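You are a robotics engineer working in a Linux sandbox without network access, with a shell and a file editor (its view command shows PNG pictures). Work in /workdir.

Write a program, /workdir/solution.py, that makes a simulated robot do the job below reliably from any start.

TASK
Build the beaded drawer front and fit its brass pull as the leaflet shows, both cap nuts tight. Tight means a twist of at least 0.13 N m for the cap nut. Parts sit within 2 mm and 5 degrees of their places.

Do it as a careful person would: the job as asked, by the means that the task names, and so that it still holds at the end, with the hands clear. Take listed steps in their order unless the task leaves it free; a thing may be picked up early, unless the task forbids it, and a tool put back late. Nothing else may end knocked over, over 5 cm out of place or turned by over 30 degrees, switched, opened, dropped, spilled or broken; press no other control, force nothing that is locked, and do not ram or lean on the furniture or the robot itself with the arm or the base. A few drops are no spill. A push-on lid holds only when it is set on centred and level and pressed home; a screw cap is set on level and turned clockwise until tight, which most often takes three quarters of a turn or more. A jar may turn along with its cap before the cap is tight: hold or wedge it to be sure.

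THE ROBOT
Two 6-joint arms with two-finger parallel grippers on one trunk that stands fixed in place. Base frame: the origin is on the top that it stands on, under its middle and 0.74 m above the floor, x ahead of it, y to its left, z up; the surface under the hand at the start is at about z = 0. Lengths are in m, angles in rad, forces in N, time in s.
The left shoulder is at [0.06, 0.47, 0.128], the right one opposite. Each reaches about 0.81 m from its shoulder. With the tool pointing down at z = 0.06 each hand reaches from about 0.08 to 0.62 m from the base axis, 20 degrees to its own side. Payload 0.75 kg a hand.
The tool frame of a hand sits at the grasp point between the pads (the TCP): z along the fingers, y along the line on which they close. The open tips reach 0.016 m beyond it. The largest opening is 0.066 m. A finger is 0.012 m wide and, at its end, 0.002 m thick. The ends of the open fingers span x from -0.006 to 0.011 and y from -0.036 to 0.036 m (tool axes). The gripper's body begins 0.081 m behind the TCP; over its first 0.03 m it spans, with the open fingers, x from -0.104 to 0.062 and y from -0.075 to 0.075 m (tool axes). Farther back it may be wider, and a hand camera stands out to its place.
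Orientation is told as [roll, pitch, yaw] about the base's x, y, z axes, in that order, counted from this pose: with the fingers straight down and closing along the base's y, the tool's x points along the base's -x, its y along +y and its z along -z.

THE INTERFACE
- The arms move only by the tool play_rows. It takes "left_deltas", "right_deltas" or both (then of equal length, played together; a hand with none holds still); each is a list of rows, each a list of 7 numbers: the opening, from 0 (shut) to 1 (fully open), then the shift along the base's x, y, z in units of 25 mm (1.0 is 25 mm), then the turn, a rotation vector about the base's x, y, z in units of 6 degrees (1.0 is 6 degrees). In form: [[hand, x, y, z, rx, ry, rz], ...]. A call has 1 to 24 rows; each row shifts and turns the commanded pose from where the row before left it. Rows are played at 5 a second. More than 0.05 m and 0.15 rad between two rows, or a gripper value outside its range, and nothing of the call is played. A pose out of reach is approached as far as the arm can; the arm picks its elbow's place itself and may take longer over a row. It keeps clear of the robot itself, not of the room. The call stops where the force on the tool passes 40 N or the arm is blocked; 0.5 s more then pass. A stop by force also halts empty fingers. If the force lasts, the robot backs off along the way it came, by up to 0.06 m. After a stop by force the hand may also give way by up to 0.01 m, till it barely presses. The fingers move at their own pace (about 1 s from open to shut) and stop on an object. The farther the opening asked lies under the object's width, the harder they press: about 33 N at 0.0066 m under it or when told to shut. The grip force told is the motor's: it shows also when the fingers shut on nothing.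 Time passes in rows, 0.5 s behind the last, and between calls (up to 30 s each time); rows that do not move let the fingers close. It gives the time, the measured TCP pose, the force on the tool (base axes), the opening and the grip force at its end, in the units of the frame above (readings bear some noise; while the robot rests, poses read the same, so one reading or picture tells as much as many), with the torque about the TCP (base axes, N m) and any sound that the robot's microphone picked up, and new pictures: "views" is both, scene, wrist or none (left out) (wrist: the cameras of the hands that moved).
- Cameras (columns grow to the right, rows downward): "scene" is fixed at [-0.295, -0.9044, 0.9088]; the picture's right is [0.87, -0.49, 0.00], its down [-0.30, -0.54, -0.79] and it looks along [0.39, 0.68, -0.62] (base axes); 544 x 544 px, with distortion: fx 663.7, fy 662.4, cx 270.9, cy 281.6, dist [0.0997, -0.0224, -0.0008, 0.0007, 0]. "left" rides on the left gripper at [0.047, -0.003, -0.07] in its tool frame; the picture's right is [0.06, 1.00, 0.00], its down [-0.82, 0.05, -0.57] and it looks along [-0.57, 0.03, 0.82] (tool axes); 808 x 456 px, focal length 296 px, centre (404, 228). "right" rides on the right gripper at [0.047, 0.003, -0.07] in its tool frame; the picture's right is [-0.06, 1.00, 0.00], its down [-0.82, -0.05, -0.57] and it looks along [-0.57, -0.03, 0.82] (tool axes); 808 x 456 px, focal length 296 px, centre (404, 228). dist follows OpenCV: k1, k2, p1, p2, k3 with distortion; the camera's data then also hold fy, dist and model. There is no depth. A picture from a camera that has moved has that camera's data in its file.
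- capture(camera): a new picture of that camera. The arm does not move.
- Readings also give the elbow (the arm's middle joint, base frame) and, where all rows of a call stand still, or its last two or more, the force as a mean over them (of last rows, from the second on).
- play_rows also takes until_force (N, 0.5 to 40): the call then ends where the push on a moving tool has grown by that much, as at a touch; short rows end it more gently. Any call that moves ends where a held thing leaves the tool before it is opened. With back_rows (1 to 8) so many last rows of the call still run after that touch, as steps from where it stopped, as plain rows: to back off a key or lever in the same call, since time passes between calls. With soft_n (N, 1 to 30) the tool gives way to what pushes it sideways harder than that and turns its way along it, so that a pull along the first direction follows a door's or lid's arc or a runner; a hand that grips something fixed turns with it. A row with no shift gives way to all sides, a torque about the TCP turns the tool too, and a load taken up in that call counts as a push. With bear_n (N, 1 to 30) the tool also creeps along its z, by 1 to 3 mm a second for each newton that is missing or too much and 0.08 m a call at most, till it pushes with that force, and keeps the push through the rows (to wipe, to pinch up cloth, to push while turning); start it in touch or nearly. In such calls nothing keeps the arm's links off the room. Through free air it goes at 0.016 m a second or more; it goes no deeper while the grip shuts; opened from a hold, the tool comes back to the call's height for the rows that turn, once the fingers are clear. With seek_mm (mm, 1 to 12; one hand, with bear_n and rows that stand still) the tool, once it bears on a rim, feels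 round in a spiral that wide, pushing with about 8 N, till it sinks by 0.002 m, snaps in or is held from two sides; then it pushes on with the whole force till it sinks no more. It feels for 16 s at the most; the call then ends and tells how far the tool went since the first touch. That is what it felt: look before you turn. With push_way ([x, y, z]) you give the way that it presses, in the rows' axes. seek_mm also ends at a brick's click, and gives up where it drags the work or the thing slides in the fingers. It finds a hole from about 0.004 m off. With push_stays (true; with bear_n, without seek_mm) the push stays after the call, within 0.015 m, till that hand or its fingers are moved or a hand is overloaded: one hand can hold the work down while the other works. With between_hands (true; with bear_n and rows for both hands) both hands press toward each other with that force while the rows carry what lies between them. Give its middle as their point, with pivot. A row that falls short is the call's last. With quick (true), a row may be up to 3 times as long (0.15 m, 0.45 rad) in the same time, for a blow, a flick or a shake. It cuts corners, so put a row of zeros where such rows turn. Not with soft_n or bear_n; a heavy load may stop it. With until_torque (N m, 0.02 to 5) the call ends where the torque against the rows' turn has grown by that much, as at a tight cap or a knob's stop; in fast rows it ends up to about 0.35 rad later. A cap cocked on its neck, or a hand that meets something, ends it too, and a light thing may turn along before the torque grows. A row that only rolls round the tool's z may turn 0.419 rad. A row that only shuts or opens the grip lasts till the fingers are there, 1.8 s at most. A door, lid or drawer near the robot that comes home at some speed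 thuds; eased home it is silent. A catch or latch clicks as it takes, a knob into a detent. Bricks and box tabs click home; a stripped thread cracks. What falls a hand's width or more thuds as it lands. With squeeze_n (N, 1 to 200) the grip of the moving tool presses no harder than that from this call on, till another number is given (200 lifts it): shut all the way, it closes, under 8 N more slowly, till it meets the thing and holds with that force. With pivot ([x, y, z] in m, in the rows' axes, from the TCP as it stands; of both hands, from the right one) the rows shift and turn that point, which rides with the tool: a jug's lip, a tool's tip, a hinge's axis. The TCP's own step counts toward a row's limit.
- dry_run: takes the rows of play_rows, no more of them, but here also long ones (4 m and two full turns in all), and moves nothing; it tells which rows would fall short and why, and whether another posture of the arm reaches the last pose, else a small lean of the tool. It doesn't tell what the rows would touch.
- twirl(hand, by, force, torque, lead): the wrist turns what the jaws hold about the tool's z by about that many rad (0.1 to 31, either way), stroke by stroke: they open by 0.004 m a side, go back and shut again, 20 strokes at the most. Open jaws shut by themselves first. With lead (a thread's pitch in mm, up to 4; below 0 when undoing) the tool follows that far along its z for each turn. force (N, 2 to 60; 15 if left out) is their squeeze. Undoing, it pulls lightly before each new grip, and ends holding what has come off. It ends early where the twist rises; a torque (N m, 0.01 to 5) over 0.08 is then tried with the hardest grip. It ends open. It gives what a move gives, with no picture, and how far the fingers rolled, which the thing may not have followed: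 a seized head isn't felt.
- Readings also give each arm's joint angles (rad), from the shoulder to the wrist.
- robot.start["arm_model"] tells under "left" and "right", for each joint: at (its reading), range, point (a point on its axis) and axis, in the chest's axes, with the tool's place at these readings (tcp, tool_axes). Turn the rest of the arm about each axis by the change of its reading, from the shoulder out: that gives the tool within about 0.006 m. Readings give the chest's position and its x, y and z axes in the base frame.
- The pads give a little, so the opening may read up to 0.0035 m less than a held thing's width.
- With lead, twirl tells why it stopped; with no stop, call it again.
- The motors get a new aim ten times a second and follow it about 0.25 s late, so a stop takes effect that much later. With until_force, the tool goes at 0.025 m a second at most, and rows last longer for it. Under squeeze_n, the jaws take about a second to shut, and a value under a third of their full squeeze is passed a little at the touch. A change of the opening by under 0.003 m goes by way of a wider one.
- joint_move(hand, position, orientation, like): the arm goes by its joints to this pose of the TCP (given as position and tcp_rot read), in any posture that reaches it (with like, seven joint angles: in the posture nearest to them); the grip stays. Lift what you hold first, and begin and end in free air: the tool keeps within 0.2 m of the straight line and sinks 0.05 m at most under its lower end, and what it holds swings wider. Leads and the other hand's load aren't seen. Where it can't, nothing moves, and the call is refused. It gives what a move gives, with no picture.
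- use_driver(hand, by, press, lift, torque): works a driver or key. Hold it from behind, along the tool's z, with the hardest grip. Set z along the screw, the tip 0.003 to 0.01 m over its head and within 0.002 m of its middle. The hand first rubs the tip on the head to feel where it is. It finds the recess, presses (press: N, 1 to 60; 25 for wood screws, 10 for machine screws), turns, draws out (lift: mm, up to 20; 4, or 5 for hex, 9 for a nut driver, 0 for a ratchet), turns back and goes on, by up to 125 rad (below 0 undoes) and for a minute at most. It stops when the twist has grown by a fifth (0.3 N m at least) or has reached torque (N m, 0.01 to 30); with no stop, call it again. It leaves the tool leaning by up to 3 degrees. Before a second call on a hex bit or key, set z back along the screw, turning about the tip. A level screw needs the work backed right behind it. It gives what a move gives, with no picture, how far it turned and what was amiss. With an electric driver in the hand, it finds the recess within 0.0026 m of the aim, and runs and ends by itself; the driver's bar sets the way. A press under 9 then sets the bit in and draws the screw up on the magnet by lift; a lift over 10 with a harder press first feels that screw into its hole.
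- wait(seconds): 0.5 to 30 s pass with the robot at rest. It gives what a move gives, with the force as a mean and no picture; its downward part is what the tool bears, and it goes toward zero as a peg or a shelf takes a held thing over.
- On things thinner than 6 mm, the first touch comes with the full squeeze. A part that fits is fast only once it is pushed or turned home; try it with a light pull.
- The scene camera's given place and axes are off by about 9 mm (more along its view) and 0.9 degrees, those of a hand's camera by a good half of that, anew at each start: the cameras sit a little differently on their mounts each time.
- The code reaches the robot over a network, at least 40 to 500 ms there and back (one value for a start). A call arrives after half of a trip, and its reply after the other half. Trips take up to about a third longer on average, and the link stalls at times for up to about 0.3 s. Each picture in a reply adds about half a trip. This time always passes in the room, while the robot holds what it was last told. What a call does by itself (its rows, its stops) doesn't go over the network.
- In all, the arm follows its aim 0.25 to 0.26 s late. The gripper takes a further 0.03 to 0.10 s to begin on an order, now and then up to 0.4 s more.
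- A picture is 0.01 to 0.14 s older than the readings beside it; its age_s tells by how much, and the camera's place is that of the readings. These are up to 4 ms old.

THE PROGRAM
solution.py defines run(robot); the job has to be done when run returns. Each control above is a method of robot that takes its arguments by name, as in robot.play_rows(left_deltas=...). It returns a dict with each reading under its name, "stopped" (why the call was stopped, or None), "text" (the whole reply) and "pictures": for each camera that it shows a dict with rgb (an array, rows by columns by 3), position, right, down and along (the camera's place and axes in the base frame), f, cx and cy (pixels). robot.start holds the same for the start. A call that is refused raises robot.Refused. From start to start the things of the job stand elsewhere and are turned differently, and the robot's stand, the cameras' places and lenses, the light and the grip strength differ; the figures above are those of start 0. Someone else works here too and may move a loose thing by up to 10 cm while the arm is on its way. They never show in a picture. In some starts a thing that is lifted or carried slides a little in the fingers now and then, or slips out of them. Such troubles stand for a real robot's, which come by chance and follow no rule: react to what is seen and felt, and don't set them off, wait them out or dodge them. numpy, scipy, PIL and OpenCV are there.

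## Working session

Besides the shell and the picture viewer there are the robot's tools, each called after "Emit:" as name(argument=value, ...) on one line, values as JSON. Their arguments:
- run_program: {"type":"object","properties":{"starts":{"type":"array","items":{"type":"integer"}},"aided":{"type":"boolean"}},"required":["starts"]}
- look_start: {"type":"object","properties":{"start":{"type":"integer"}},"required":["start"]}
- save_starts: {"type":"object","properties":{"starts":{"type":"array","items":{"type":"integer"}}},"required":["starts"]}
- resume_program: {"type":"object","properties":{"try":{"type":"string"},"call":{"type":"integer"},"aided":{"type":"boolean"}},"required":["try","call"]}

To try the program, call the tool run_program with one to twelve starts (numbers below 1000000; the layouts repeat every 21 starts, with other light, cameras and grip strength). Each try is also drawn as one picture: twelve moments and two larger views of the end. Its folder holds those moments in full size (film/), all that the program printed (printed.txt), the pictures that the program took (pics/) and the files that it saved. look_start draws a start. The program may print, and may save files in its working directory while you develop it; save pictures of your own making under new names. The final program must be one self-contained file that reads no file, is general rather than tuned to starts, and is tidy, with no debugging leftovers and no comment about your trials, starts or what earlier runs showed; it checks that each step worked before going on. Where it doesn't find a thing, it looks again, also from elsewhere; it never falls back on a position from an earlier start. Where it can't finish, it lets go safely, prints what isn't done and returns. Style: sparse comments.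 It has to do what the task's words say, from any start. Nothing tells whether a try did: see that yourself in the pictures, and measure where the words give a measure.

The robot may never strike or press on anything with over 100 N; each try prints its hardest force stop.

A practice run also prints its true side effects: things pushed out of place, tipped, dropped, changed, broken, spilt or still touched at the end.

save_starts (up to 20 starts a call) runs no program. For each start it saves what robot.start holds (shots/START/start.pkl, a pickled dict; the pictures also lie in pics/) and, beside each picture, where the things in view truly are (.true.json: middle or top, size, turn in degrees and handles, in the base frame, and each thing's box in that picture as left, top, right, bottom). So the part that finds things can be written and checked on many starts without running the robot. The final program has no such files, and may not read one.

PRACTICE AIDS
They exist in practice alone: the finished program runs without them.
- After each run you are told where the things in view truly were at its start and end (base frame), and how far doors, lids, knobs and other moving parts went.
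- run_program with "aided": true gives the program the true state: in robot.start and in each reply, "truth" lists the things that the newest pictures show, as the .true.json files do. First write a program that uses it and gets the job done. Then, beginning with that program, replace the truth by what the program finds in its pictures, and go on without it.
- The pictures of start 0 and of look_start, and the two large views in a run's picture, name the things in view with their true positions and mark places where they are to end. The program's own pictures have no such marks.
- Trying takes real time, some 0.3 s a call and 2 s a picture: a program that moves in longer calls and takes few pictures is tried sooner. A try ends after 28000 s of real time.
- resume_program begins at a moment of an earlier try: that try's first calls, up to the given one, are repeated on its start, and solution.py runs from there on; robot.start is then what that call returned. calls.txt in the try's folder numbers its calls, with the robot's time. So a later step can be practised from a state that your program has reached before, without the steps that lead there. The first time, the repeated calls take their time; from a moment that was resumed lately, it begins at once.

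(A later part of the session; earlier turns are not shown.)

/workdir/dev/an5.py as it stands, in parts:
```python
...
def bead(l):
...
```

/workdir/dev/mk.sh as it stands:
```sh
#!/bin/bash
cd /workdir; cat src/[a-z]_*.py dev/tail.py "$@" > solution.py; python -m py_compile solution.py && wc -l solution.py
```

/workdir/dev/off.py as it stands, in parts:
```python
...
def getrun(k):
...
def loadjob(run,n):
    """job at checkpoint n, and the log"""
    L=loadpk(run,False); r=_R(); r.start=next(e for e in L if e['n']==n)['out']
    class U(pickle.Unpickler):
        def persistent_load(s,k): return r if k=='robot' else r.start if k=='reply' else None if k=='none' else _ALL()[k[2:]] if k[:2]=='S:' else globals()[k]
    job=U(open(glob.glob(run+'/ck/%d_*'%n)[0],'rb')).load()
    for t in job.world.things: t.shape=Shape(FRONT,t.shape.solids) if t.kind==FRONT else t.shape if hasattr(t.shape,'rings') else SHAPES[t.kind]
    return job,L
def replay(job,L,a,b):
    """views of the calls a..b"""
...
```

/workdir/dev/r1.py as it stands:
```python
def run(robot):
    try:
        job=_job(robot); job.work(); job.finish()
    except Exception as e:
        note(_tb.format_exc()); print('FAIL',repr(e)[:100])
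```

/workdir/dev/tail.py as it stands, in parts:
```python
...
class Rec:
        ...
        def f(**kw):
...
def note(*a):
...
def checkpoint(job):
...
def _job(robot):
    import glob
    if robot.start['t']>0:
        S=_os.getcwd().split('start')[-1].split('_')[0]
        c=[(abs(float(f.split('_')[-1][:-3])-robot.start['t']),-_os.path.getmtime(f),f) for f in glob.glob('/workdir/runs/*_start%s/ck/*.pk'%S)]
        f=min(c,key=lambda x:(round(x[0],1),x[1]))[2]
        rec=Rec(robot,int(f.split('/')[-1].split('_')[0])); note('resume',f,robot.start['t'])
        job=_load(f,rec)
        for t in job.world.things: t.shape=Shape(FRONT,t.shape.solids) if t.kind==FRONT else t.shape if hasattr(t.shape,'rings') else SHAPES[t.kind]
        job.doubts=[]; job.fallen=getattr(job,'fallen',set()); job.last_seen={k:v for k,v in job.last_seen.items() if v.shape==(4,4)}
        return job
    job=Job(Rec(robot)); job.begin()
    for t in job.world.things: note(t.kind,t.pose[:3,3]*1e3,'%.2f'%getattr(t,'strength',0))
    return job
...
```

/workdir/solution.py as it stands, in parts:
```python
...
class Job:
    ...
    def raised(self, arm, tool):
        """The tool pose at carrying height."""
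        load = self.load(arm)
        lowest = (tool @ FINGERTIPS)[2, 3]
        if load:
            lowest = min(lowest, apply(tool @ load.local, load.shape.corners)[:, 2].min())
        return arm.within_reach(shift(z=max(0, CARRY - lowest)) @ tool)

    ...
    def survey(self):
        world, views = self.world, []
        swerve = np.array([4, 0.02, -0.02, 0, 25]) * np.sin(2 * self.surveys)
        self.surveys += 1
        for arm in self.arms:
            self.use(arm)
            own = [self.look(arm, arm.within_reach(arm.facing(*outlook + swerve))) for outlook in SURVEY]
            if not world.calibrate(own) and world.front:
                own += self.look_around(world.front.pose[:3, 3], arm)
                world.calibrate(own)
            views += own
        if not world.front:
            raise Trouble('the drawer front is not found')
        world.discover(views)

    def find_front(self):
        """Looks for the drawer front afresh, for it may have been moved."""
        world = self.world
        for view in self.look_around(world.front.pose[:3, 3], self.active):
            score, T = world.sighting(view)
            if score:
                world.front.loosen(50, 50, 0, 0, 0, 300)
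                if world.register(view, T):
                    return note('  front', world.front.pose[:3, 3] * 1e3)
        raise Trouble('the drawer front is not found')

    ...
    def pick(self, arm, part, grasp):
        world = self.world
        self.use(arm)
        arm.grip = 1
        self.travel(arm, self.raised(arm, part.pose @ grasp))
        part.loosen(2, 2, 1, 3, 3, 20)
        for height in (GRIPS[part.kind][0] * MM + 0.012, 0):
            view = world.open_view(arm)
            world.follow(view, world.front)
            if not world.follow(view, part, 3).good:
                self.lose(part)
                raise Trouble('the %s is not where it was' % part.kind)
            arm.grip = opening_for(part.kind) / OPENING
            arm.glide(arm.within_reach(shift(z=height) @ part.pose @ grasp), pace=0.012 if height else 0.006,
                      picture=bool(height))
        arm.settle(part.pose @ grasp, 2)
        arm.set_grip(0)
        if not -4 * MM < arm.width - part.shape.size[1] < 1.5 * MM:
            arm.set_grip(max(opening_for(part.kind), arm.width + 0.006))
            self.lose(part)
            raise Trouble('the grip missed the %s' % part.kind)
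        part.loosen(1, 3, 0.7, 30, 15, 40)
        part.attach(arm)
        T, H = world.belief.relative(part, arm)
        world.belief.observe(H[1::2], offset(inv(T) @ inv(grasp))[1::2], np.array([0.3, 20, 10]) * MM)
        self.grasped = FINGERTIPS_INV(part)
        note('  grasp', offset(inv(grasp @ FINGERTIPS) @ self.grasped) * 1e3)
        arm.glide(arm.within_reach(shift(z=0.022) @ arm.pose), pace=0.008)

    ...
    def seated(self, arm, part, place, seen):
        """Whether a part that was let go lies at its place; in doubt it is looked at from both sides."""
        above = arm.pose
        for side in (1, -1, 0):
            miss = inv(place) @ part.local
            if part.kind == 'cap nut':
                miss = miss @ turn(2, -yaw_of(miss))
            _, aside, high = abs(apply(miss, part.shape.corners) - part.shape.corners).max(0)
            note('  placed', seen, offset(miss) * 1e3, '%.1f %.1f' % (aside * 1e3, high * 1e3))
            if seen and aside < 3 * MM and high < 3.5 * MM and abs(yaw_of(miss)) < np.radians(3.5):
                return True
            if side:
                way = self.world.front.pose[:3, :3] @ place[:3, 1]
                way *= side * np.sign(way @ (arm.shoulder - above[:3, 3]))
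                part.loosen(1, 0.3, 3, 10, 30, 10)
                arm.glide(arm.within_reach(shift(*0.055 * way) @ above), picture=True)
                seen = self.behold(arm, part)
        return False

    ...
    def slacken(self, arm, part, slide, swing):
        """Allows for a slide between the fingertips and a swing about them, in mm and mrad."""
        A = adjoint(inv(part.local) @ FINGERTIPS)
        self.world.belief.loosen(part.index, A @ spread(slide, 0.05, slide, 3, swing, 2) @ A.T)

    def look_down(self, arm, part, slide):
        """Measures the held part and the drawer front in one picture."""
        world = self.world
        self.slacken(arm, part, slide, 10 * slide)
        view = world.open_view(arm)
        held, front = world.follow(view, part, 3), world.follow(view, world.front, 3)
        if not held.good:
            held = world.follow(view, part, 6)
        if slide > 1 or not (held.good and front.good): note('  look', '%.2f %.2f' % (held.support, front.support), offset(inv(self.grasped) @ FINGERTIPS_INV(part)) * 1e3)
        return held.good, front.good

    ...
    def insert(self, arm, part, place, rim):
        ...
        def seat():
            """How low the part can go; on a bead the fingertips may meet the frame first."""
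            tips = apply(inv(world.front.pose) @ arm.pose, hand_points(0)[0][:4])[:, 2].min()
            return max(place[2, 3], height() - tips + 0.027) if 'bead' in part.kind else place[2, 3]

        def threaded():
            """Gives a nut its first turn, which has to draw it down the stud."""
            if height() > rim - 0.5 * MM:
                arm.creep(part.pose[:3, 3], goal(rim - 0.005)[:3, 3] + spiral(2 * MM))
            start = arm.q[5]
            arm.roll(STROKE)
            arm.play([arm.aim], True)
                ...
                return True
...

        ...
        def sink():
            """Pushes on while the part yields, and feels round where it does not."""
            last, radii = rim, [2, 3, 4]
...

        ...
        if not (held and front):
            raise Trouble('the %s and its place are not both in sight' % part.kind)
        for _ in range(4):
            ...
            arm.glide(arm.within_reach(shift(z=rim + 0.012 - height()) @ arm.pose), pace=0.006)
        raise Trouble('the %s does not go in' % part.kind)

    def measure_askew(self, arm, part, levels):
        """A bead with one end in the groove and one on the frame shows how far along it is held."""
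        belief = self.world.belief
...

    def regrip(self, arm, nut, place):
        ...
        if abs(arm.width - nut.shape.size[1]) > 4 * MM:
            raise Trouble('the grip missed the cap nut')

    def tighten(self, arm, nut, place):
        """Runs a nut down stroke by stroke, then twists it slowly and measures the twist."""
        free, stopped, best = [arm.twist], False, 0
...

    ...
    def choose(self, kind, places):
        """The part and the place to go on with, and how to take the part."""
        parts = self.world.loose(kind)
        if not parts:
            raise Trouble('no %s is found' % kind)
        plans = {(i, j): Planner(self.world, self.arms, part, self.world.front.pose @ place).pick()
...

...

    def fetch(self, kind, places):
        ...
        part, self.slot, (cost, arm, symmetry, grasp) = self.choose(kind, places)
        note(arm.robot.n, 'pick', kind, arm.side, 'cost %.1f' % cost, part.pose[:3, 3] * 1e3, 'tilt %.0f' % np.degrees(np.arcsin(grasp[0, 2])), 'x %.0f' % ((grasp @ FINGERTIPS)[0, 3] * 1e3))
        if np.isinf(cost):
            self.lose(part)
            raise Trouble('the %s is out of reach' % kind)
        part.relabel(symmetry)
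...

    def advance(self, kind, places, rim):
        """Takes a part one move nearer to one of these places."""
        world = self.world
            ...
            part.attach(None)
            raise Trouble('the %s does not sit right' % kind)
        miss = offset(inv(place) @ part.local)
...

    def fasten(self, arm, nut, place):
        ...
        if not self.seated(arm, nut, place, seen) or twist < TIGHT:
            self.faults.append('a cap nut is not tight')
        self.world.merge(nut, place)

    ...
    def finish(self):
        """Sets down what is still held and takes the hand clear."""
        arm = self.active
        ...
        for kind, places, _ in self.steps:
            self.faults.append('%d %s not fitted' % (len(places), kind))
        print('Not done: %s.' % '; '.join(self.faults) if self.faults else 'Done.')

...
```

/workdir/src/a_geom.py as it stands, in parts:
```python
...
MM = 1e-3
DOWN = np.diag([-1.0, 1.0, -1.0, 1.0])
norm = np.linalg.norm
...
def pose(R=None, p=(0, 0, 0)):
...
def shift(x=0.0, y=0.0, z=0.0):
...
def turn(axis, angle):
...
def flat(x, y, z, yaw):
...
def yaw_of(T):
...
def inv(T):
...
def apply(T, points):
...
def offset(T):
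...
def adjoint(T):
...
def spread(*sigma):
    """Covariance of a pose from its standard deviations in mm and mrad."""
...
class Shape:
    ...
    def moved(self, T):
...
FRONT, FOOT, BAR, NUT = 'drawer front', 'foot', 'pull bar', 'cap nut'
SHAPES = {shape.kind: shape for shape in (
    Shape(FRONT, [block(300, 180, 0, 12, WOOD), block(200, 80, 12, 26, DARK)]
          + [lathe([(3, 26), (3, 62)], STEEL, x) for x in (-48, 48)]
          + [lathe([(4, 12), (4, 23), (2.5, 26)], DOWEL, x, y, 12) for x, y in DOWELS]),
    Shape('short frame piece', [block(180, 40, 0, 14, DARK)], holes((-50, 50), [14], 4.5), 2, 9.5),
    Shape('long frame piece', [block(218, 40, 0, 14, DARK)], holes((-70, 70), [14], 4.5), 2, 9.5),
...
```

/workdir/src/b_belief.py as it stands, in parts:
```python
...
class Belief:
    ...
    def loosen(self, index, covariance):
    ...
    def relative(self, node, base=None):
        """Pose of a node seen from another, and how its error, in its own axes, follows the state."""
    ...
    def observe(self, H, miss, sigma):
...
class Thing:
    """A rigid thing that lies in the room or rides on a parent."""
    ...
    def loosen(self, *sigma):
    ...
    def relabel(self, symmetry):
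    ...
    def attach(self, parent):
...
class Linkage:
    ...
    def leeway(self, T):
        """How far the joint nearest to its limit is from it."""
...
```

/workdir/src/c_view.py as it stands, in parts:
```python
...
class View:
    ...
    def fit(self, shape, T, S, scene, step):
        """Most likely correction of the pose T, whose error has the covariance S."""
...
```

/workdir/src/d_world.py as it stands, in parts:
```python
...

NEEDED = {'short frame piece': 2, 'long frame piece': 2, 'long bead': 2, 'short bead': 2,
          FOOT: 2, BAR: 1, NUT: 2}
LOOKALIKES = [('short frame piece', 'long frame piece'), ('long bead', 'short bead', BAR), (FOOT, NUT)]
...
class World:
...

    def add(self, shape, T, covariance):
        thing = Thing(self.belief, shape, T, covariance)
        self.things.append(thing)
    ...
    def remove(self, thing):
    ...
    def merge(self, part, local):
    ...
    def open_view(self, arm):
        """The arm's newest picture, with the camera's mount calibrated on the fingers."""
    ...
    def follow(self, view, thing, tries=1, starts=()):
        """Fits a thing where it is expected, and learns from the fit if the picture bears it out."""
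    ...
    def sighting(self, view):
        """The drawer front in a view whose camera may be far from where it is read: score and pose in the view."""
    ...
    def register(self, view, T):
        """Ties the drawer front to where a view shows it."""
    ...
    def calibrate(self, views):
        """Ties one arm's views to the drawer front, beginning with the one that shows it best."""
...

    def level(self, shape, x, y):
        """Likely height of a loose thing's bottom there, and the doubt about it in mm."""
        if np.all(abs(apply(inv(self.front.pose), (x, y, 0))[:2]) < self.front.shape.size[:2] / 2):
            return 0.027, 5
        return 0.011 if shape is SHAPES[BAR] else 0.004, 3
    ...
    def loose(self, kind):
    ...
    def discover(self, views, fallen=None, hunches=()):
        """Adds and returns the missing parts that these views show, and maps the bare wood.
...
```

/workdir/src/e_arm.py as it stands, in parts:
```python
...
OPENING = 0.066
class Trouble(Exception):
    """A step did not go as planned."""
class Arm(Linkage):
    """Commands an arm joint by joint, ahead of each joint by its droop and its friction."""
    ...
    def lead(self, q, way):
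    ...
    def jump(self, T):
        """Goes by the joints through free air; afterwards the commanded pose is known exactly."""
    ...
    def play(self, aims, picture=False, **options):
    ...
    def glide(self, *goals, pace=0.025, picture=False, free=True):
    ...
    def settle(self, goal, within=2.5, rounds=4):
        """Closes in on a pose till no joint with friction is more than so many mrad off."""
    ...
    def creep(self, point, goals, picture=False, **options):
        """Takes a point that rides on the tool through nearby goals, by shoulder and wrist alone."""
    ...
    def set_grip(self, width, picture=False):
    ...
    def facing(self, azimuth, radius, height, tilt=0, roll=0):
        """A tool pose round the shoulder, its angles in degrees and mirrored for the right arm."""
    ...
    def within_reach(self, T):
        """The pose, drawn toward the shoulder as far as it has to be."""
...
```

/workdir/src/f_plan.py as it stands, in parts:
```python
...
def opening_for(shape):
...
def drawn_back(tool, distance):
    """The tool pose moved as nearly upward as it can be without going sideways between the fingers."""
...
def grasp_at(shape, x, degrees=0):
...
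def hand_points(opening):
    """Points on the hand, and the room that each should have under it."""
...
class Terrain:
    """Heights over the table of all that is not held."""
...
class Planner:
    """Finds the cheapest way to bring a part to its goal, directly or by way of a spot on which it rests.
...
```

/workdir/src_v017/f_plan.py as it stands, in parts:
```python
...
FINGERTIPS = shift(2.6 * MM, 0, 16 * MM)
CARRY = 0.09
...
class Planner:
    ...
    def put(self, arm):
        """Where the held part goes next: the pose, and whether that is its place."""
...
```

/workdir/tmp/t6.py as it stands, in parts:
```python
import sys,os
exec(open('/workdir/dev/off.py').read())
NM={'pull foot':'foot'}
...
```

```bash
cd /workdir; cat > src/g_job.py <<'EOF'


# ---------------------------------------------------------------- the job

# the leaflet's steps: part, its places on the drawer front (x, y in mm), its height there,
# its turn in degrees, and the height at which it first meets its dowels, groove or stud
STEPS = [('short frame piece', [(-130, 0), (130, 0)], 12, 90, 26),
         ('long frame piece', [(0, -70), (0, 70)], 12, 0, 26),
         ('long bead', [(0, -45), (0, 45)], 12, 0, 26),
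         ('short bead', [(-105, 0), (105, 0)], 12, 90, 26),
         (FOOT, [(-48, 0), (48, 0)], 26, 0, 62),
         (BAR, [(0, 0)], 46, 0, 62),
         (NUT, [(-48, 0), (48, 0)], 54, 0, 62)]
SURVEY = np.array([(-15, 0.2, 0.27, 0, 0), (-72, 0.2, 0.27, 0, 0), (-78, 0.34, 0.28, 0, 0), (-72, 0.47, 0.27, 12, 0),
                   (-55, 0.5, 0.22, 10, 75), (-55, 0.5, 0.22, 10, -75), (-48, 0.47, 0.27, 12, 0),
                   (-45, 0.34, 0.28, 0, 0), (-20, 0.47, 0.27, 12, 0), (-10, 0.34, 0.28, 0, 0)])
PARKED = (0, 0.22, 0.26)
MEETING = shift(0.27, 0, 0.13)
STROKE, LEAD, THREAD = 2.7, 1 * MM, 6 * MM
TIGHT = 0.13


def spiral(radius, count=12):
    angles = np.arange(count) * 2 * np.pi / 5.3
    return radius * np.sqrt(np.linspace(0.25, 1, count))[:, None] * np.c_[np.cos(angles), np.sin(angles), 0 * angles]


def FINGERTIPS_INV(part):
    return inv(part.local) @ FINGERTIPS


class Job:
    def __init__(self, robot):
        self.world = World()
        self.arms = [Arm(self.world.belief, side, robot) for side in ('left', 'right')]
        self.steps = [(kind, [flat(x * MM, y * MM, z * MM, np.radians(yaw)) for x, y in places], rim * MM)
                      for kind, places, z, yaw, rim in STEPS]
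        self.active, self.slot, self.surveys, self.attempts = None, 0, 0, 0
        self.last_seen, self.losses, self.faults = {}, dict.fromkeys(NEEDED, 0), []
        for arm in self.arms:
            arm.reply = robot.start
            self.world.open_view(arm)

    def load(self, arm):
        return next((thing for thing in self.world.things if thing.parent is arm), None)

    def use(self, arm):
        if self.active not in (None, arm):
            self.park(self.active)
        self.active = arm

    def park(self, arm):
        self.travel(arm, arm.facing(*PARKED), picture=False)

    def raised(self, arm, tool):
        """The tool pose at carrying height."""
        load = self.load(arm)
        lowest = (tool @ FINGERTIPS)[2, 3]
        if load:
            lowest = min(lowest, apply(tool @ load.local, load.shape.corners)[:, 2].min())
        return arm.within_reach(shift(z=max(0, CARRY - lowest)) @ tool)

    def travel(self, arm, goal, picture=True):
        start = self.raised(arm, arm.pose)
        if start[2, 3] > arm.pose[2, 3] + 0.01:
            arm.glide(start, pace=0.02)
        load = self.load(arm)
        arm.glide(*Terrain(self.world, load).way(arm, goal, load), picture=picture)

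    def recover(self):
        """Lifts the hands clear after a mishap, and checks that they still hold their loads."""
        for arm in sorted(self.arms, key=lambda arm: self.load(arm) is not None):
            part = self.load(arm)
            arm.play([arm.lead(arm.q, 0)] * 2)
            if part and arm.width < part.shape.size[1] - 4 * MM:
                self.lose(part, fell=True)
            if not self.load(arm):
                arm.set_grip(max(arm.width + 0.005, arm.grip * OPENING))
            if arm.pose[2, 3] < 0.18:
                arm.glide(arm.within_reach(drawn_back(arm.pose, 0.025)), pace=0.008)
                arm.glide(self.raised(arm, arm.pose))
            if arm is not self.active:
                self.park(arm)
            arm.jump(arm.pose)

    # ------------------------------------------------------------ looking for things

    def look(self, arm, tool):
        arm.grip = 0
        self.travel(arm, arm.within_reach(tool))
        return self.world.open_view(arm)

    def look_around(self, point, arm=None, height=0.22):
        arm = arm or min(self.arms, key=lambda arm: norm(arm.shoulder - point) - 0.1 * (arm is self.active))
        self.use(arm)
        x, y = (point - arm.shoulder)[:2]
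        azimuth, radius = np.degrees(np.arctan2(y, x)) * np.sign(arm.shoulder[1]), np.hypot(x, y)
        for aside, back, roll in ((0, 0.1, 0), (6, 0.02, 60), (-6, 0.02, -60)):
            reach = max(0.2, radius - back)
            yield self.look(arm, arm.facing(azimuth + aside, min(reach, 0.5), height, 200 * max(0, reach - 0.5), roll))

    def survey(self, fallen=None):
        world, views = self.world, []
        swerve = np.array([4, 0.02, -0.02, 0, 25]) * np.sin(2 * self.surveys)
        self.surveys += 1
        for arm in self.arms:
            self.use(arm)
            own = [self.look(arm, arm.facing(*outlook + swerve)) for outlook in SURVEY]
            if not world.calibrate(own) and world.front:
                own += self.look_around(world.front.pose[:3, 3], arm)
                world.calibrate(own)
            views += own
        if not world.front:
            raise Trouble('the drawer front is not found')
        return world.discover(views) + (world.discover(views, fallen) if fallen else [])

    def find_front(self):
        """Looks for the drawer front afresh, for it may have been moved."""
        world = self.world
        for view in self.look_around(world.front.pose[:3, 3], self.active):
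            score, T = world.sighting(view)
            if score:
                world.front.loosen(50, 50, 0, 0, 0, 300)
                if world.register(view, T):
                    return note('  front', world.front.pose[:3, 3] * 1e3)
        raise Trouble('the drawer front is not found')

    def lose(self, part, fell=False):
        self.last_seen[part.kind] = part.pose
        self.losses[part.kind] += 1 + fell
        self.world.remove(part)

    def look_for(self, kind, near, height, fallen):
        world, views = self.world, []
        for view in self.look_around(near[:3, 3], height=height):
            world.follow(view, world.front)
            views.append(view)
        found = [] if fallen else world.discover(views)
        return [t for t in found if t.kind == kind] or world.discover(views, kind, [near])

    def search(self, kind):
        """Looks where a part was last seen, then everywhere; one that may have fallen is then looked at closely."""
        world, found, fallen = self.world, [], self.losses[kind] > 1
        if kind in self.last_seen:
            found = self.look_for(kind, self.last_seen.pop(kind), 0.22, fallen)
        if not world.loose(kind):
            for thing in list(world.things):
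                if any({kind, thing.kind} <= set(kinds) for kinds in LOOKALIKES):
                    world.remove(thing)
            found = self.survey(kind)
        for t in found: note('  found', t.kind, t.shape.upright is not None, t.pose[:3, 3] * 1e3, '%.2f' % t.strength)
        for part in found:
            if part.kind == kind and (fallen or part.shape.upright is not None):
                world.remove(part)
                for t in self.look_for(kind, part.pose, 0.12, True): note('  close', t.kind, t.shape.upright is not None, t.pose[:3, 3] * 1e3, '%.2f' % t.strength)

    # ------------------------------------------------------------ taking and letting go

    def close_in(self, arm, part, grasp):
        """Brings the fingers round a part in two steps, each after a look at it."""
        world = self.world
        part.loosen(2, 2, 1, 3, 3, 20)
        for distance in (part.shape.depth + 0.012, 0):
            view = world.open_view(arm)
            world.follow(view, world.front)
            if not world.follow(view, part, 3).good:
                return False
            arm.grip = opening_for(part.shape) / OPENING
            goal = arm.within_reach(drawn_back(part.pose @ grasp, distance))
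            arm.glide(goal, pace=0.012 if distance else 0.006, picture=bool(distance))
        arm.settle(part.pose @ grasp, 2)
        return True

    def grip(self, arm, part, grasp):
        arm.set_grip(0)
        if not -4 * MM < arm.width - part.shape.size[1] < 1.5 * MM:
            arm.set_grip(max(opening_for(part.shape), arm.width + 0.006))
            return False
        part.loosen(1, 3, 0.7, 30, 15, 40)
        part.attach(arm)
        T, H = self.world.belief.relative(part, arm)
        self.world.belief.observe(H[1::2], offset(inv(T) @ inv(grasp))[1::2], np.array([0.3, 20, 10]) * MM)
        self.attempts = 0
        self.grasped = FINGERTIPS_INV(part)
        note('  grasp', offset(inv(grasp @ FINGERTIPS) @ self.grasped) * 1e3)
        return True

    def pick(self, arm, part, grasp):
        self.use(arm)
        arm.grip = 1
        self.travel(arm, self.raised(arm, part.pose @ grasp))
        if not self.close_in(arm, part, grasp):
            self.lose(part)
            raise Trouble('the %s is not where it was' % part.kind)
        if not self.grip(arm, part, grasp):
            self.lose(part, fell=True)
            raise Trouble('the grip missed the %s' % part.kind)
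        arm.glide(arm.within_reach(shift(z=0.022) @ arm.pose), pace=0.008)

    def release(self, arm, part, parent, gap):
        arm.set_grip(part.shape.size[1] + 2 * gap)
        part.attach(parent)
        part.loosen(3 if part.kind == 'long bead' else 1, 1, 3, 30, 30, 20)
        arm.glide(arm.within_reach(drawn_back(arm.pose, 0.024)), pace=0.008)
        arm.grip = 1
        arm.glide(self.raised(arm, arm.pose), pace=0.015, picture=True)
        return self.behold(arm, part)

    def behold(self, arm, part):
        view = self.world.open_view(arm)
        self.world.follow(view, self.world.front)
        return self.world.follow(view, part, 3).good

    def seated(self, arm, part, place, seen):
        """Whether a part that was let go lies at its place; in doubt it is looked at from both sides."""
        above = arm.pose
        for side in (1, -1, 0):
            miss = inv(place) @ part.local
            if part.kind == NUT:
                miss = miss @ turn(2, -yaw_of(miss))
            _, aside, high = abs(apply(miss, part.shape.corners) - part.shape.corners).max(0)
            note('  placed', seen, offset(miss) * 1e3, '%.1f %.1f' % (aside * 1e3, high * 1e3))
            if seen and aside < 3 * MM and high < 3.5 * MM and abs(yaw_of(miss)) < np.radians(3.5):
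                return True
            if side:
                way = self.world.front.pose[:3, :3] @ place[:3, 1]
                way *= side * np.sign(way @ (arm.shoulder - above[:3, 3]))
                part.loosen(1, 0.3, 3, 10, 30, 10)
                arm.glide(arm.within_reach(shift(*0.055 * way) @ above), picture=True)
                seen = self.behold(arm, part)
        return False

    def hand_over(self, giver, bead):
        """Rights a toppled bead: one hand holds it out aslant, and the other takes it from the top."""
        world, taker = self.world, self.arms[1 - self.arms.index(giver)]
        offered = MEETING @ turn(0, -np.sign(taker.shoulder[1]) * np.pi / 4) @ SHAPES[bead.kind].turns

        def hold_out():
            tools = offered @ inv(bead.local @ bead.shape.upright)
            self.travel(giver, tools[tools[:, 2, 2].argmin()])
            self.slacken(giver, bead, 2, 20)
            view = world.open_view(giver)
            if not world.follow(view, bead, 6).good:
                raise Trouble('the %s is not seen in the hand' % bead.kind)
            return view.roundness(bead.shape, inv(view.pose) @ bead.pose)

        roundness = hold_out()
        note('  round', roundness)
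        if roundness < 0:
            bead.relabel(turn(2, np.pi))
            note('  round', hold_out())
        lying, standing, held = bead.shape, SHAPES[bead.kind], FINGERTIPS_INV(bead)[0, 3]
        righting = lying.upright @ turn(2, np.pi * (held < 0))
        grasp = grasp_at(standing, abs(held) - min(0.36 * standing.size[0], 0.045))
        bead.relabel(righting)
        bead.shape = standing
        try:
            taker.grip = 1
            self.travel(taker, drawn_back(bead.pose @ grasp, 0.08))
            if not (self.close_in(taker, bead, grasp) and self.grip(taker, bead, grasp)):
                raise Trouble('the %s is not handed over' % bead.kind)
        except Trouble:
            bead.relabel(inv(righting))
            bead.shape = lying
            raise
        self.active = taker
        giver.set_grip(opening_for(lying))
        giver.glide(drawn_back(giver.pose, 0.06), pace=0.012)
        self.park(giver)

    # ------------------------------------------------------------ setting down

    def slacken(self, arm, part, slide, swing):
        """Allows for a slide between the fingertips and a swing about them, in mm and mrad."""
        A = adjoint(inv(part.local) @ FINGERTIPS)
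        self.world.belief.loosen(part.index, A @ spread(slide, 0.05, slide, 3, swing, 2) @ A.T)

    def look_down(self, arm, part, slide):
        """Measures the held part and the drawer front in one picture."""
        world = self.world
        self.slacken(arm, part, slide, 10 * slide)
        view = world.open_view(arm)
        held, front = world.follow(view, part, 3), world.follow(view, world.front, 3)
        if not held.good:
            held = world.follow(view, part, 6)
        if slide > 1 or not (held.good and front.good): note('  look', '%.2f %.2f' % (held.support, front.support), offset(inv(self.grasped) @ FINGERTIPS_INV(part)) * 1e3)
        return held.good, front.good

    def lay_down(self, arm, part, spot):
        def tool(height):
            return shift(z=height) @ spot @ inv(part.local)
        self.travel(arm, self.raised(arm, tool(0)))
        self.look_down(arm, part, 2)
        arm.glide(arm.within_reach(tool(0.02)), pace=0.015, picture=True)
        self.look_down(arm, part, 0.5)
        arm.glide(tool(0.004), pace=0.005)
        arm.settle(tool(0.004), 4)
        here = part.pose[:3, 3]
        arm.creep(here, np.linspace(here, np.r_[here[:2], spot[2, 3] - 0.004], 5))
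        note('  down', (part.pose - spot)[:3, 3] * 1e3)
        if part.pose[2, 3] > spot[2, 3] + 0.006:
            self.world.bad_spots.append(spot[:3, 3])
            raise Trouble('the %s does not come to rest' % part.kind)
        return self.release(arm, part, None, 0.006)

    def insert(self, arm, part, place, rim):
        world = self.world

        def goal(height):
            return world.front.pose @ shift(z=height - place[2, 3]) @ place

        def tool(height):
            return goal(height) @ inv(part.local)

        def height():
            return (inv(world.front.pose) @ part.pose)[2, 3]

        def seat():
            """How low the part can go; on a bead the fingertips may meet the frame first."""
            tips = apply(inv(world.front.pose) @ arm.pose, hand_points(0)[0][:4])[:, 2].min()
            return max(place[2, 3], height() - tips + 0.027) if 'bead' in part.kind else place[2, 3]

        def threaded():
            """Gives a nut its first turn, which has to draw it down the stud."""
            if height() > rim - 0.5 * MM:
                arm.creep(part.pose[:3, 3], goal(rim - 0.005)[:3, 3] + spiral(2 * MM))
            start = arm.q[5]
            arm.roll(STROKE, picture=True)
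            self.look_down(arm, part, 0.3)
            note('  turned', offset(inv(goal(rim)) @ part.pose)[:3] * 1e3)
            if height() < rim - 1.2 * MM:
                return True
            arm.roll(start)
            return False

        def touch_down():
            for above in (0.011, 0.004):
                arm.glide(arm.within_reach(tool(rim + above)), pace=0.008, picture=True)
                self.look_down(arm, part, 0.3)
            arm.settle(tool(rim + 0.003), 2)
            note('  hover', offset(inv(goal(rim + 0.003)) @ part.pose) * 1e3, 'sd', np.sqrt(np.diag((lambda H: H @ world.belief.P @ H.T)(world.belief.relative(part, world.front)[1]))) * 1e3)
            arm.creep(part.pose[:3, 3], np.array([goal(rim + z * MM)[:3, 3] for z in (3, 2, 0.5, -1, -2.5, -4)]))
            note('  first', offset(inv(goal(rim)) @ part.pose) * 1e3)

        def sink():
            """Pushes on while the part yields, and feels round where it does not."""
            last, radii = rim, [2, 3, 4]
            while height() > seat() + 1.5 * MM:
                now = height()
                if now < last - 1.8 * MM:
                    arm.glide(tool(max(seat() - 0.004, now - 0.022)), pace=0.005, free=False)
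                elif radii and not (part.kind == 'long bead' and now < rim - 0.004 and len(radii) < 3):
                    arm.creep(part.pose[:3, 3], goal(now - 0.004)[:3, 3] + spiral(radii.pop(0) * MM))
                else:
                    return False
                last = now
                note('  push ', offset(inv(goal(seat())) @ part.pose) * 1e3, len(radii))
            return True

        self.travel(arm, self.raised(arm, tool(rim + 0.02)))
        held, front = self.look_down(arm, part, 3)
        if not front:
            self.find_front()
        if not (held and front):
            raise Trouble('the %s and its place are not both in sight' % part.kind)
        for _ in range(4):
            touch_down()
            if threaded() if part.kind == NUT else sink():
                return
            if part.kind == 'long bead' and height() < rim - 0.004:
                self.measure_askew(arm, part, (place[2, 3], rim))
            self.slacken(arm, part, 0.3, 20)
            arm.glide(arm.within_reach(shift(z=rim + 0.012 - height()) @ arm.pose), pace=0.006)
        raise Trouble('the %s does not go in' % part.kind)

    def measure_askew(self, arm, part, levels):
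        """A bead with one end in the groove and one on the frame shows how far along it is held."""
        belief = self.world.belief
        part.loosen(6, 0, 0, 0, 0, 0)
        self.slacken(arm, part, 0.5, 60)
        self.world.front.loosen(1, 1, 0, 0, 0, 5)
        arm.play([arm.aim], True)
        self.look_down(arm, part, 0.1)
        T, H = belief.relative(part, self.world.front)
        ends = np.array([-0.5, 0.5]) * part.shape.size[0] * np.sign(T[2, 0])
        note('  askew', T[:3, 3] * 1e3, '%.0f' % (T[2, 0] * 1e3))
        belief.observe(H[2] - ends[:, None] * H[4], levels - T[2, 3] - ends * T[2, 0], [0.4 * MM] * 2)

    # ------------------------------------------------------------ screwing down

    def round_nut(self, arm, nut, height):
        """The upright tool pose, at the wrist's present turn, with the fingertips so far above a nut's bottom."""
        T = nut.pose @ shift(z=FINGERTIPS[2, 3] + height) @ DOWN
        return T @ turn(2, yaw_of(inv(T) @ arm.pose))

    def return_to(self, arm, nut):
        """Brings the fingers back round a nut that is on its stud."""
        world = self.world
        arm.grip = 1
        for height in (0.05, 0.025):
            arm.glide(arm.within_reach(self.round_nut(arm, nut, height)), pace=0.012, picture=True)
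            world.front.loosen(2, 2, 0, 0, 0, 15)
            view = world.open_view(arm)
            if not world.follow(view, world.front, 3).good:
                self.find_front()
                raise Trouble('the drawer front has moved')
            if not world.follow(view, nut, 3).good:
                self.lose(nut, fell=True)
                raise Trouble('the cap nut has come off')
        arm.grip = opening_for(nut.shape) / OPENING
        arm.glide(arm.within_reach(self.round_nut(arm, nut, 0.0075)), pace=0.005)

    def regrip(self, arm, nut):
        """Lets go of a nut, winds the wrist back, looks and grips again well clear of the bar."""
        world = self.world
        arm.grip = opening_for(nut.shape) / OPENING
        arm.play([arm.aim])
        if arm.roll(-STROKE, picture=True):
            raise Trouble('the wrist is held up')
        world.front.loosen(0.7, 0.7, 0, 0, 0, 6)
        view = world.open_view(arm)
        fits = world.follow(view, world.front, 3), world.follow(view, nut)
        note('  stroke', '%.2f %.2f' % (fits[0].support, fits[1].support), offset(inv(self.round_nut(arm, nut, 0.0065)) @ arm.pose)[:5] * 1e3, world.front.pose[:2, 3] * 1e3, '%.1f' % np.degrees(yaw_of(world.front.pose)))
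        if not any(fit.good for fit in fits):
            raise Trouble('the cap nut is out of sight')
        arm.settle(self.round_nut(arm, nut, 0.0065), 2.5, 3)
        arm.grip = 0
        arm.play([arm.aim])
        if abs(arm.width - nut.shape.size[1]) > 4 * MM:
            raise Trouble('the grip missed the cap nut')

    def tighten(self, arm, nut, place):
        """Runs a nut down stroke by stroke, then twists it slowly and measures the twist."""
        free, stopped, best = [], False, 0
        for stroke in range(14):
            self.regrip(arm, nut)
            if stopped:
                twists = []
                while len(twists) < 10 and best < 1.5 * TIGHT:
                    arm.roll(arm.aim[5] + 0.045, 0.02)
                    twists.append(arm.twist - np.median(self.frictions))
                    best = max(best, min(twists[-2:])) if len(twists) > 1 else best
                note('  twist', stroke, np.array(twists) * 100, 'free', np.array(self.frictions) * 100, 'w %.1f' % (arm.width * 1e3))
                if best > 1.2 * TIGHT:
                    break
                if best > 0.5 * TIGHT:
                    continue
            start, stopped = arm.q[5], arm.roll(STROKE, until_torque=0.08)
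            nut.local[2, 3] = max(place[2, 3], nut.local[2, 3] - LEAD * (arm.q[5] - start) / (2 * np.pi))
            if not stopped:
                self.frictions.append(arm.twist)
        arm.grip = opening_for(nut.shape) / OPENING
        arm.play([arm.aim])
        return best

    def fasten(self, arm, nut, place):
        twist = self.tighten(arm, nut, place)
        nut.local = place.copy()
        seen = self.release(arm, nut, self.world.front, 0.0075)
        arm.jump(arm.pose)
        if not self.seated(arm, nut, place, seen) or twist < TIGHT:
            self.faults.append('a cap nut is not tight')
        self.world.merge(nut, place)

    # ------------------------------------------------------------ the steps

    def choose(self, kind, places):
        """The part and the place to go on with, and how to take the part."""
        parts = self.world.loose(kind)
        if not parts:
            raise Trouble('no %s is found' % kind)
        plans = {(i, j): Planner(self.world, self.arms, part, self.world.front.pose @ place).pick()
                 for i, part in enumerate(parts) for j, place in enumerate(places)}

        def total(pair):
            """A part that has come to lie on the drawer front goes first."""
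            rest = [plan[0] for (i, j), plan in plans.items() if i != pair[0] and j != pair[1]]
            in_the_way = self.world.on_front(*parts[pair[0]].pose[:2, 3])
            return min(plans[pair][0], 100) + 0.9 * min(*rest, 100, 100) - 10 * in_the_way
        i, j = min(plans, key=total)
        return parts[i], j, plans[i, j]

    def fetch(self, kind, places):
        if kind in self.last_seen or not self.world.loose(kind):
            self.search(kind)
        part, self.slot, (cost, arm, symmetry, grasp) = self.choose(kind, places)
        note(arm.robot.n, 'pick', kind, arm.side, 'cost %.1f' % cost, part.pose[:3, 3] * 1e3, 'tilt %.0f' % np.degrees(np.arcsin(grasp[0, 2])), 'x %.0f' % ((grasp @ FINGERTIPS)[0, 3] * 1e3), 'TOPPLED' * (part.shape.upright is not None))
        if np.isinf(cost):
            self.lose(part)
            raise Trouble('the %s is out of reach' % kind)
        part.relabel(symmetry)
        self.pick(arm, part, grasp)

    def advance(self, kind, places, rim):
        """Takes a part one move nearer to one of these places."""
        world, arm = self.world, self.active
        for nut in world.loose(NUT):
            if nut.parent is world.front:
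                self.return_to(arm, nut)
                self.fasten(arm, nut, places[self.slot])
                return places.pop(self.slot)
        if not self.load(arm):
            self.fetch(kind, places)
        arm, part = self.active, self.load(self.active)
        toppled, stuck = part.shape.upright is not None, self.attempts >= 2
        self.attempts += 1
        if toppled and 'bead' in kind and not stuck:
            return self.hand_over(arm, part)
        goal, final = Planner(world, self.arms, part, world.front.pose @ places[self.slot]).put(arm, stuck)
        note(arm.robot.n, '  put', final, goal[:3, 3] * 1e3, 'w %.1f' % (arm.width * 1e3))
        if toppled or not final:
            if not self.lay_down(arm, part, goal) or final or stuck:
                self.lose(part, fell=True)
            return
        place = inv(world.front.pose) @ goal
        self.insert(arm, part, place, rim)
        if kind == NUT:
            self.frictions = [arm.twist]
            world.remove(part)
            nut = world.add(part.shape, shift(z=THREAD) @ place, spread(0.3, 0.3, 1, 1, 1, 1), world.front)
            self.fasten(arm, nut, place)
            return places.pop(self.slot)
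        if not self.seated(arm, part, place, self.release(arm, part, world.front, 0.0025 if rim < 0.03 else 0.005)):
            part.attach(None)
            raise Trouble('the %s does not sit right' % kind)
        miss = offset(inv(place) @ part.local)
        world.merge(part, place @ flat(*np.clip(miss[:2], -0.6 * MM, 0.6 * MM), 0, miss[5] * (kind == FOOT)))
        places.pop(self.slot)

    def work(self):
        moves, upset = 0, False
        while self.steps and moves < 14:
            kind, places, rim = self.steps[0]
            count, moves = len(places), moves + 1
            try:
                if upset:
                    self.recover()
                upset = False
                checkpoint(self)
                if not self.world.front:
                    self.survey()
                self.advance(kind, places, rim)
            except (Trouble, np.linalg.LinAlgError) as trouble:
                note(self.active.robot.n, 'TROUBLE', trouble)
                upset = True
            if len(places) < count:
                moves = 0
            if not places:
                self.steps.pop(0)

    def begin(self):
        for arm in self.arms:
            arm.jump(arm.facing(*PARKED))
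        self.survey()

    def finish(self):
        """Sets down what is still held and takes the hand clear."""
        arm = self.active
        self.park(arm)
        for kind, places, _ in self.steps:
            self.faults.append('%d %s not fitted' % (len(places), kind))
        print('Not done: %s.' % '; '.join(self.faults) if self.faults else 'Done.')
EOF
python - <<'EOF'
p='/workdir/src/d_world.py'; s=open(p).read()
s=s.replace("""    def add(self, shape, T, covariance):
        thing = Thing(self.belief, shape, T, covariance)""","""    def add(self, shape, T, covariance, parent=None):
        thing = Thing(self.belief, shape, T, covariance, parent)""")
s=s.replace('''    def level(self, shape, x, y):
        """Likely height of a loose thing's bottom there, and the doubt about it in mm."""
        if np.all(abs(apply(inv(self.front.pose), (x, y, 0))[:2]) < self.front.shape.size[:2] / 2):
''','''    def on_front(self, x, y):
        return np.all(abs(apply(inv(self.front.pose), (x, y, 0))[:2]) < self.front.shape.size[:2] / 2)

    def level(self, shape, x, y):
        """Likely height of a loose thing's bottom there, and the doubt about it in mm."""
        if self.on_front(x, y):
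''')
open(p,'w').write(s)
p='/workdir/dev/tail.py'; s=open(p).read()
s=s.replace("job.doubts=[]; job.fallen=getattr(job,'fallen',set()); job.last_seen={k:v for k,v in job.last_seen.items() if v.shape==(4,4)}",
"job.losses=getattr(job,'losses',dict.fromkeys(NEEDED,0)); job.attempts=getattr(job,'attempts',0); job.world.bad_spots=getattr(job.world,'bad_spots',[]); job.last_seen={k:v for k,v in job.last_seen.items() if v.shape==(4,4)}")
open(p,'w').write(s)
p='/workdir/dev/off.py'; s=open(p).read()
s=s.replace("    return job,L\n","    job.world.bad_spots=getattr(job.world,'bad_spots',[])\n    return job,L\n")
open(p,'w').write(s)
EOF
dev/mk.sh dev/r1.py; ls runs/017_start3/ck runs/017_start2/ck runs/017_start11/ck | tr '\n' ' '
cat > tmp/t11.py <<'EOF'
exec(open('/workdir/dev/off.py').read())
for S,ck,a,b in (('017_start2',453,464,472),('017_start11',317,330,338)):
    import glob
    ck=max(int(f.split('/')[-1].split('_')[0]) for f in glob.glob(getrun(S)+'/ck/*') if int(f.split('/')[-1].split('_')[0])<=a)
    job,L=loadjob(getrun(S),ck); W=job.world
    print(S,W.front.pose[:3,3]*1e3,np.degrees(yaw_of(W.front.pose)))
    for v in replay(job,L,a,b):
        sc,T=W.sighting(v); print(v.n,round(sc),None if T is None else ((v.pose@T)[:3,3]*1e3,np.degrees(yaw_of(v.pose@T))))
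EOF
export OMP_NUM_THREADS=1; python tmp/t11.py
```

```text
1928 solution.py
runs/017_start11/ck: 112_292.80.pk 135_345.40.pk 157_390.00.pk 175_427.40.pk 197_475.20.pk 218_520.60.pk 241_566.40.pk 259_600.80.pk 27_93.90.pk 307_696.90.pk 317_723.80.pk 342_795.80.pk 353_830.90.pk 365_872.90.pk 377_912.10.pk 47_151.70.pk 67_196.20.pk 92_250.10.pk  runs/017_start2/ck: 102_263.10.pk 118_297.30.pk 139_340.50.pk 168_389.50.pk 190_431.50.pk 212_475.60.pk 239_533.80.pk 260_568.80.pk 27_87.90.pk 319_681.50.pk 337_722.80.pk 354_761.10.pk 35_122.50.pk 418_905.40.pk 426_925.50.pk 453_989.10.pk 476_1056.70.pk 485_1081.90.pk 494_1107.10.pk 503_1132.30.pk 62_185.20.pk 84_227.10.pk  runs/017_start3/ck: 111_282.60.pk 130_321.00.pk 141_352.70.pk 152_384.30.pk 163_415.70.pk 174_447.20.pk 27_89.10.pk 49_155.00.pk 72_198.00.pk 91_237.10.pk 017_start2 [340.8 138.9   0.1] 91.412639766508
467 43 (array([348.2, 157.8,  -0.1]), np.float64(90.00585046631082))
469 44 (array([349.4, 157.6,  -0.2]), np.float64(89.5831832380268))
470 0 None
472 50 (array([349.5, 158.4,   0.8]), np.float64(89.85555655317114))
017_start11 [322.2  15.3   0.2] 177.27945487736338
333 58 (array([314.8,  35.6,  -0.8]), np.float64(174.16772868652026))
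335 48 (array([317. ,  35.7,   0.3]), np.float64(174.23036175138225))
336 54 (array([316. ,  35.9,  -0.3]), np.float64(174.3070207612277))
338 43 (array([317.2,  34.6,   0.6]), np.float64(174.3585174827222))
```

```bash
cd /workdir; python - <<'EOF'
import json
d=json.load(open('shots/3/pics/000_scene.true.json'))
print([k for k in d]); 
for t in d['things']:
    if t['name'] in('long bead','cap nut','pull foot','bead board'): print(t)
EOF
python tmp/lay.py 3 9 7; ls runs/017_start3
```

```text
['time_s', 'things']
{'name': 'long bead', 'centre': [0.462, -0.216, 0.017], 'size': [0.218, 0.009, 0.022], 'yaw': -91.0, 'tilt': 0, 'foot_top_z': [0.006, 0.028], 'box': [300, 161, 342, 208]}
{'name': 'pull foot', 'centre': [0.166, -0.083, 0.01], 'size': [0.016, 0.016, 0.02], 'yaw': -11.0, 'tilt': 0, 'foot_top_z': [0.0, 0.02], 'box': [400, 277, 412, 291]}
{'name': 'long bead', 'centre': [0.422, -0.215, 0.017], 'size': [0.218, 0.009, 0.022], 'yaw': -91.0, 'tilt': 0, 'foot_top_z': [0.006, 0.028], 'box': [301, 168, 357, 229]}
{'name': 'pull foot', 'centre': [0.22, 0.049, 0.01], 'size': [0.016, 0.016, 0.02], 'yaw': 73.0, 'tilt': 0, 'foot_top_z': [0.0, 0.02], 'box': [340, 307, 352, 322]}
{'name': 'cap nut', 'centre': [0.256, -0.239, 0.013], 'size': [0.021, 0.021, 0.014], 'yaw': -91.0, 'tilt': 0, 'foot_top_z': [0.006, 0.021], 'box': [397, 215, 408, 227]}
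{'name': 'cap nut', 'centre': [0.254, -0.299, 0.013], 'size': [0.021, 0.021, 0.014], 'yaw': -91.0, 'tilt': 0, 'foot_top_z': [0.006, 0.021], 'box': [411, 200, 422, 211]}
{'name': 'bead board', 'centre': [0.354, -0.214, 0.007], 'size': [0.25, 0.28, 0.013], 'yaw': -91.0, 'tilt': 0, 'foot_top_z': [0.0, 0.013], 'box': [268, 160, 442, 276]}
3 BB(354,-214,7;-91) nut(254,-299,13;-91) nut(256,-239,13;-91) DF(358,89,31;-91) leaf(640,73,133;-90) LB(422,-215,17;-91) LB(462,-216,17;-91) LF(400,409,13;-90) LF(470,409,13;-90) bar(324,-213,17;-91) ft(166,-83,10;-11) ft(220,49,10;73) SB(381,-274,17;-91) SB(383,-154,17;-91) SF(260,410,13;-90) SF(330,410,13;-90)
9 BB(360,-155,7;-90) nut(262,-243,13;-90) nut(262,-183,13;-90) DF(330,145,31;-90) LB(428,-155,17;-90) LB(468,-155,17;-90) LF(386,443,13;-91) LF(456,441,13;-91) bar(330,-155,17;-90) ft(93,-108,10;-170) ft(202,-47,10;89) SB(388,-215,17;-90) SB(388,-95,17;-90) SF(246,446,13;-91) SF(316,444,13;-91)
7 BB(361,-210,7;-88) nut(264,-242,13;-88) DF(330,95,31;-90) leaf(627,117,133;-92) LB(428,-208,17;-88) LB(468,-206,17;-88) LF(383,406,13;-93) LF(453,402,13;-93) bar(331,-212,17;-88) ft(185,120,10;60) ft(464,108,10;-174) SB(391,-269,17;-88) SB(386,-149,17;-88) SF(243,414,13;-93) SF(313,410,13;-93)
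cal.pk
calls.txt
ck
film
film.png
fits.pk
log.pk
notes.txt
pics
printed.txt
solution.py
```

```bash
cd /workdir; cat > dev/r4.py <<'EOF'
# practice harness: lets parts fall on purpose to exercise the recovery
PLAN={9:[('long bead',(0,28),(0,-28)),('short bead',(0,-28)),(FOOT,(1,48)),(NUT,(1,48))],
      7:[('short bead',(0,28),(0,28)),('long bead',(0,-28)),(NUT,(1,-42),(1,50)),(FOOT,(1,-42))]}
def tru(job,kind,arm):
    T=arm.reply.get('truth') or []; T=T['things'] if isinstance(T,dict) else T
    for t in T:
        if t['name']=={'foot':'pull foot'}.get(kind,kind): note('  TRUE',np.array(t['centre'])*1e3,t['yaw'],'tilt',t['tilt'])
class Next(Exception): pass
def run(robot):
    S=int(_os.getcwd().split('start')[-1].split('_')[0]); plan=PLAN.get(S) or PLAN[(9,7)[S%2]]
    job=_job(robot); steps={s[0]:s for s in job.steps}; todo=[]
    def fall(arm,axis,deg):
        part=job.load(arm); arm.glide(job.raised(arm,arm.pose))
        T=shift(z=-.02)@arm.pose@turn(axis,np.radians(deg))
        note('DROP',part.kind,axis,deg,'leeway %.2f'%arm.leeway(T))
        arm.glide(T); arm.grip=1
        try: arm.play([arm.aim]*3)
        except Trouble: pass
        arm.set_grip(0); raise Trouble('dropped')
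    pick0,look0=Job.pick,Job.look_for
    def pick(self,arm,part,grasp):
        pick0(self,arm,part,grasp)
        if todo and self.first: self.first=False; fall(arm,*todo.pop(0))
    def look_for(self,kind,*a,**k):
        r=look0(self,kind,*a,**k); tru(self,kind,self.active); return r
    def insert(self,arm,part,place,rim):
        self.travel(arm,self.raised(arm,self.world.front.pose@shift(z=.03)@place@inv(part.local)))
        self.look_down(arm,part,3); note('RIGHTED?'); tru(self,part.kind,arm)
        if todo: fall(arm,*todo.pop(0))
        goal,_=Planner(self.world,self.arms,part,place).put(arm,True); self.lay_down(arm,part,goal); tru(self,part.kind,arm)
        raise Next
    Job.pick,Job.insert,Job.look_for=pick,insert,look_for
    for kind,*drops in plan:
        todo[:]=drops; job.first=True; job.steps=[steps[kind]]
        try: job.work()
        except Next: pass
        except Exception: note(_tb.format_exc()); break
        if job.load(job.active): break
EOF
dev/mk.sh dev/r4.py
```

```text
1961 solution.py
```

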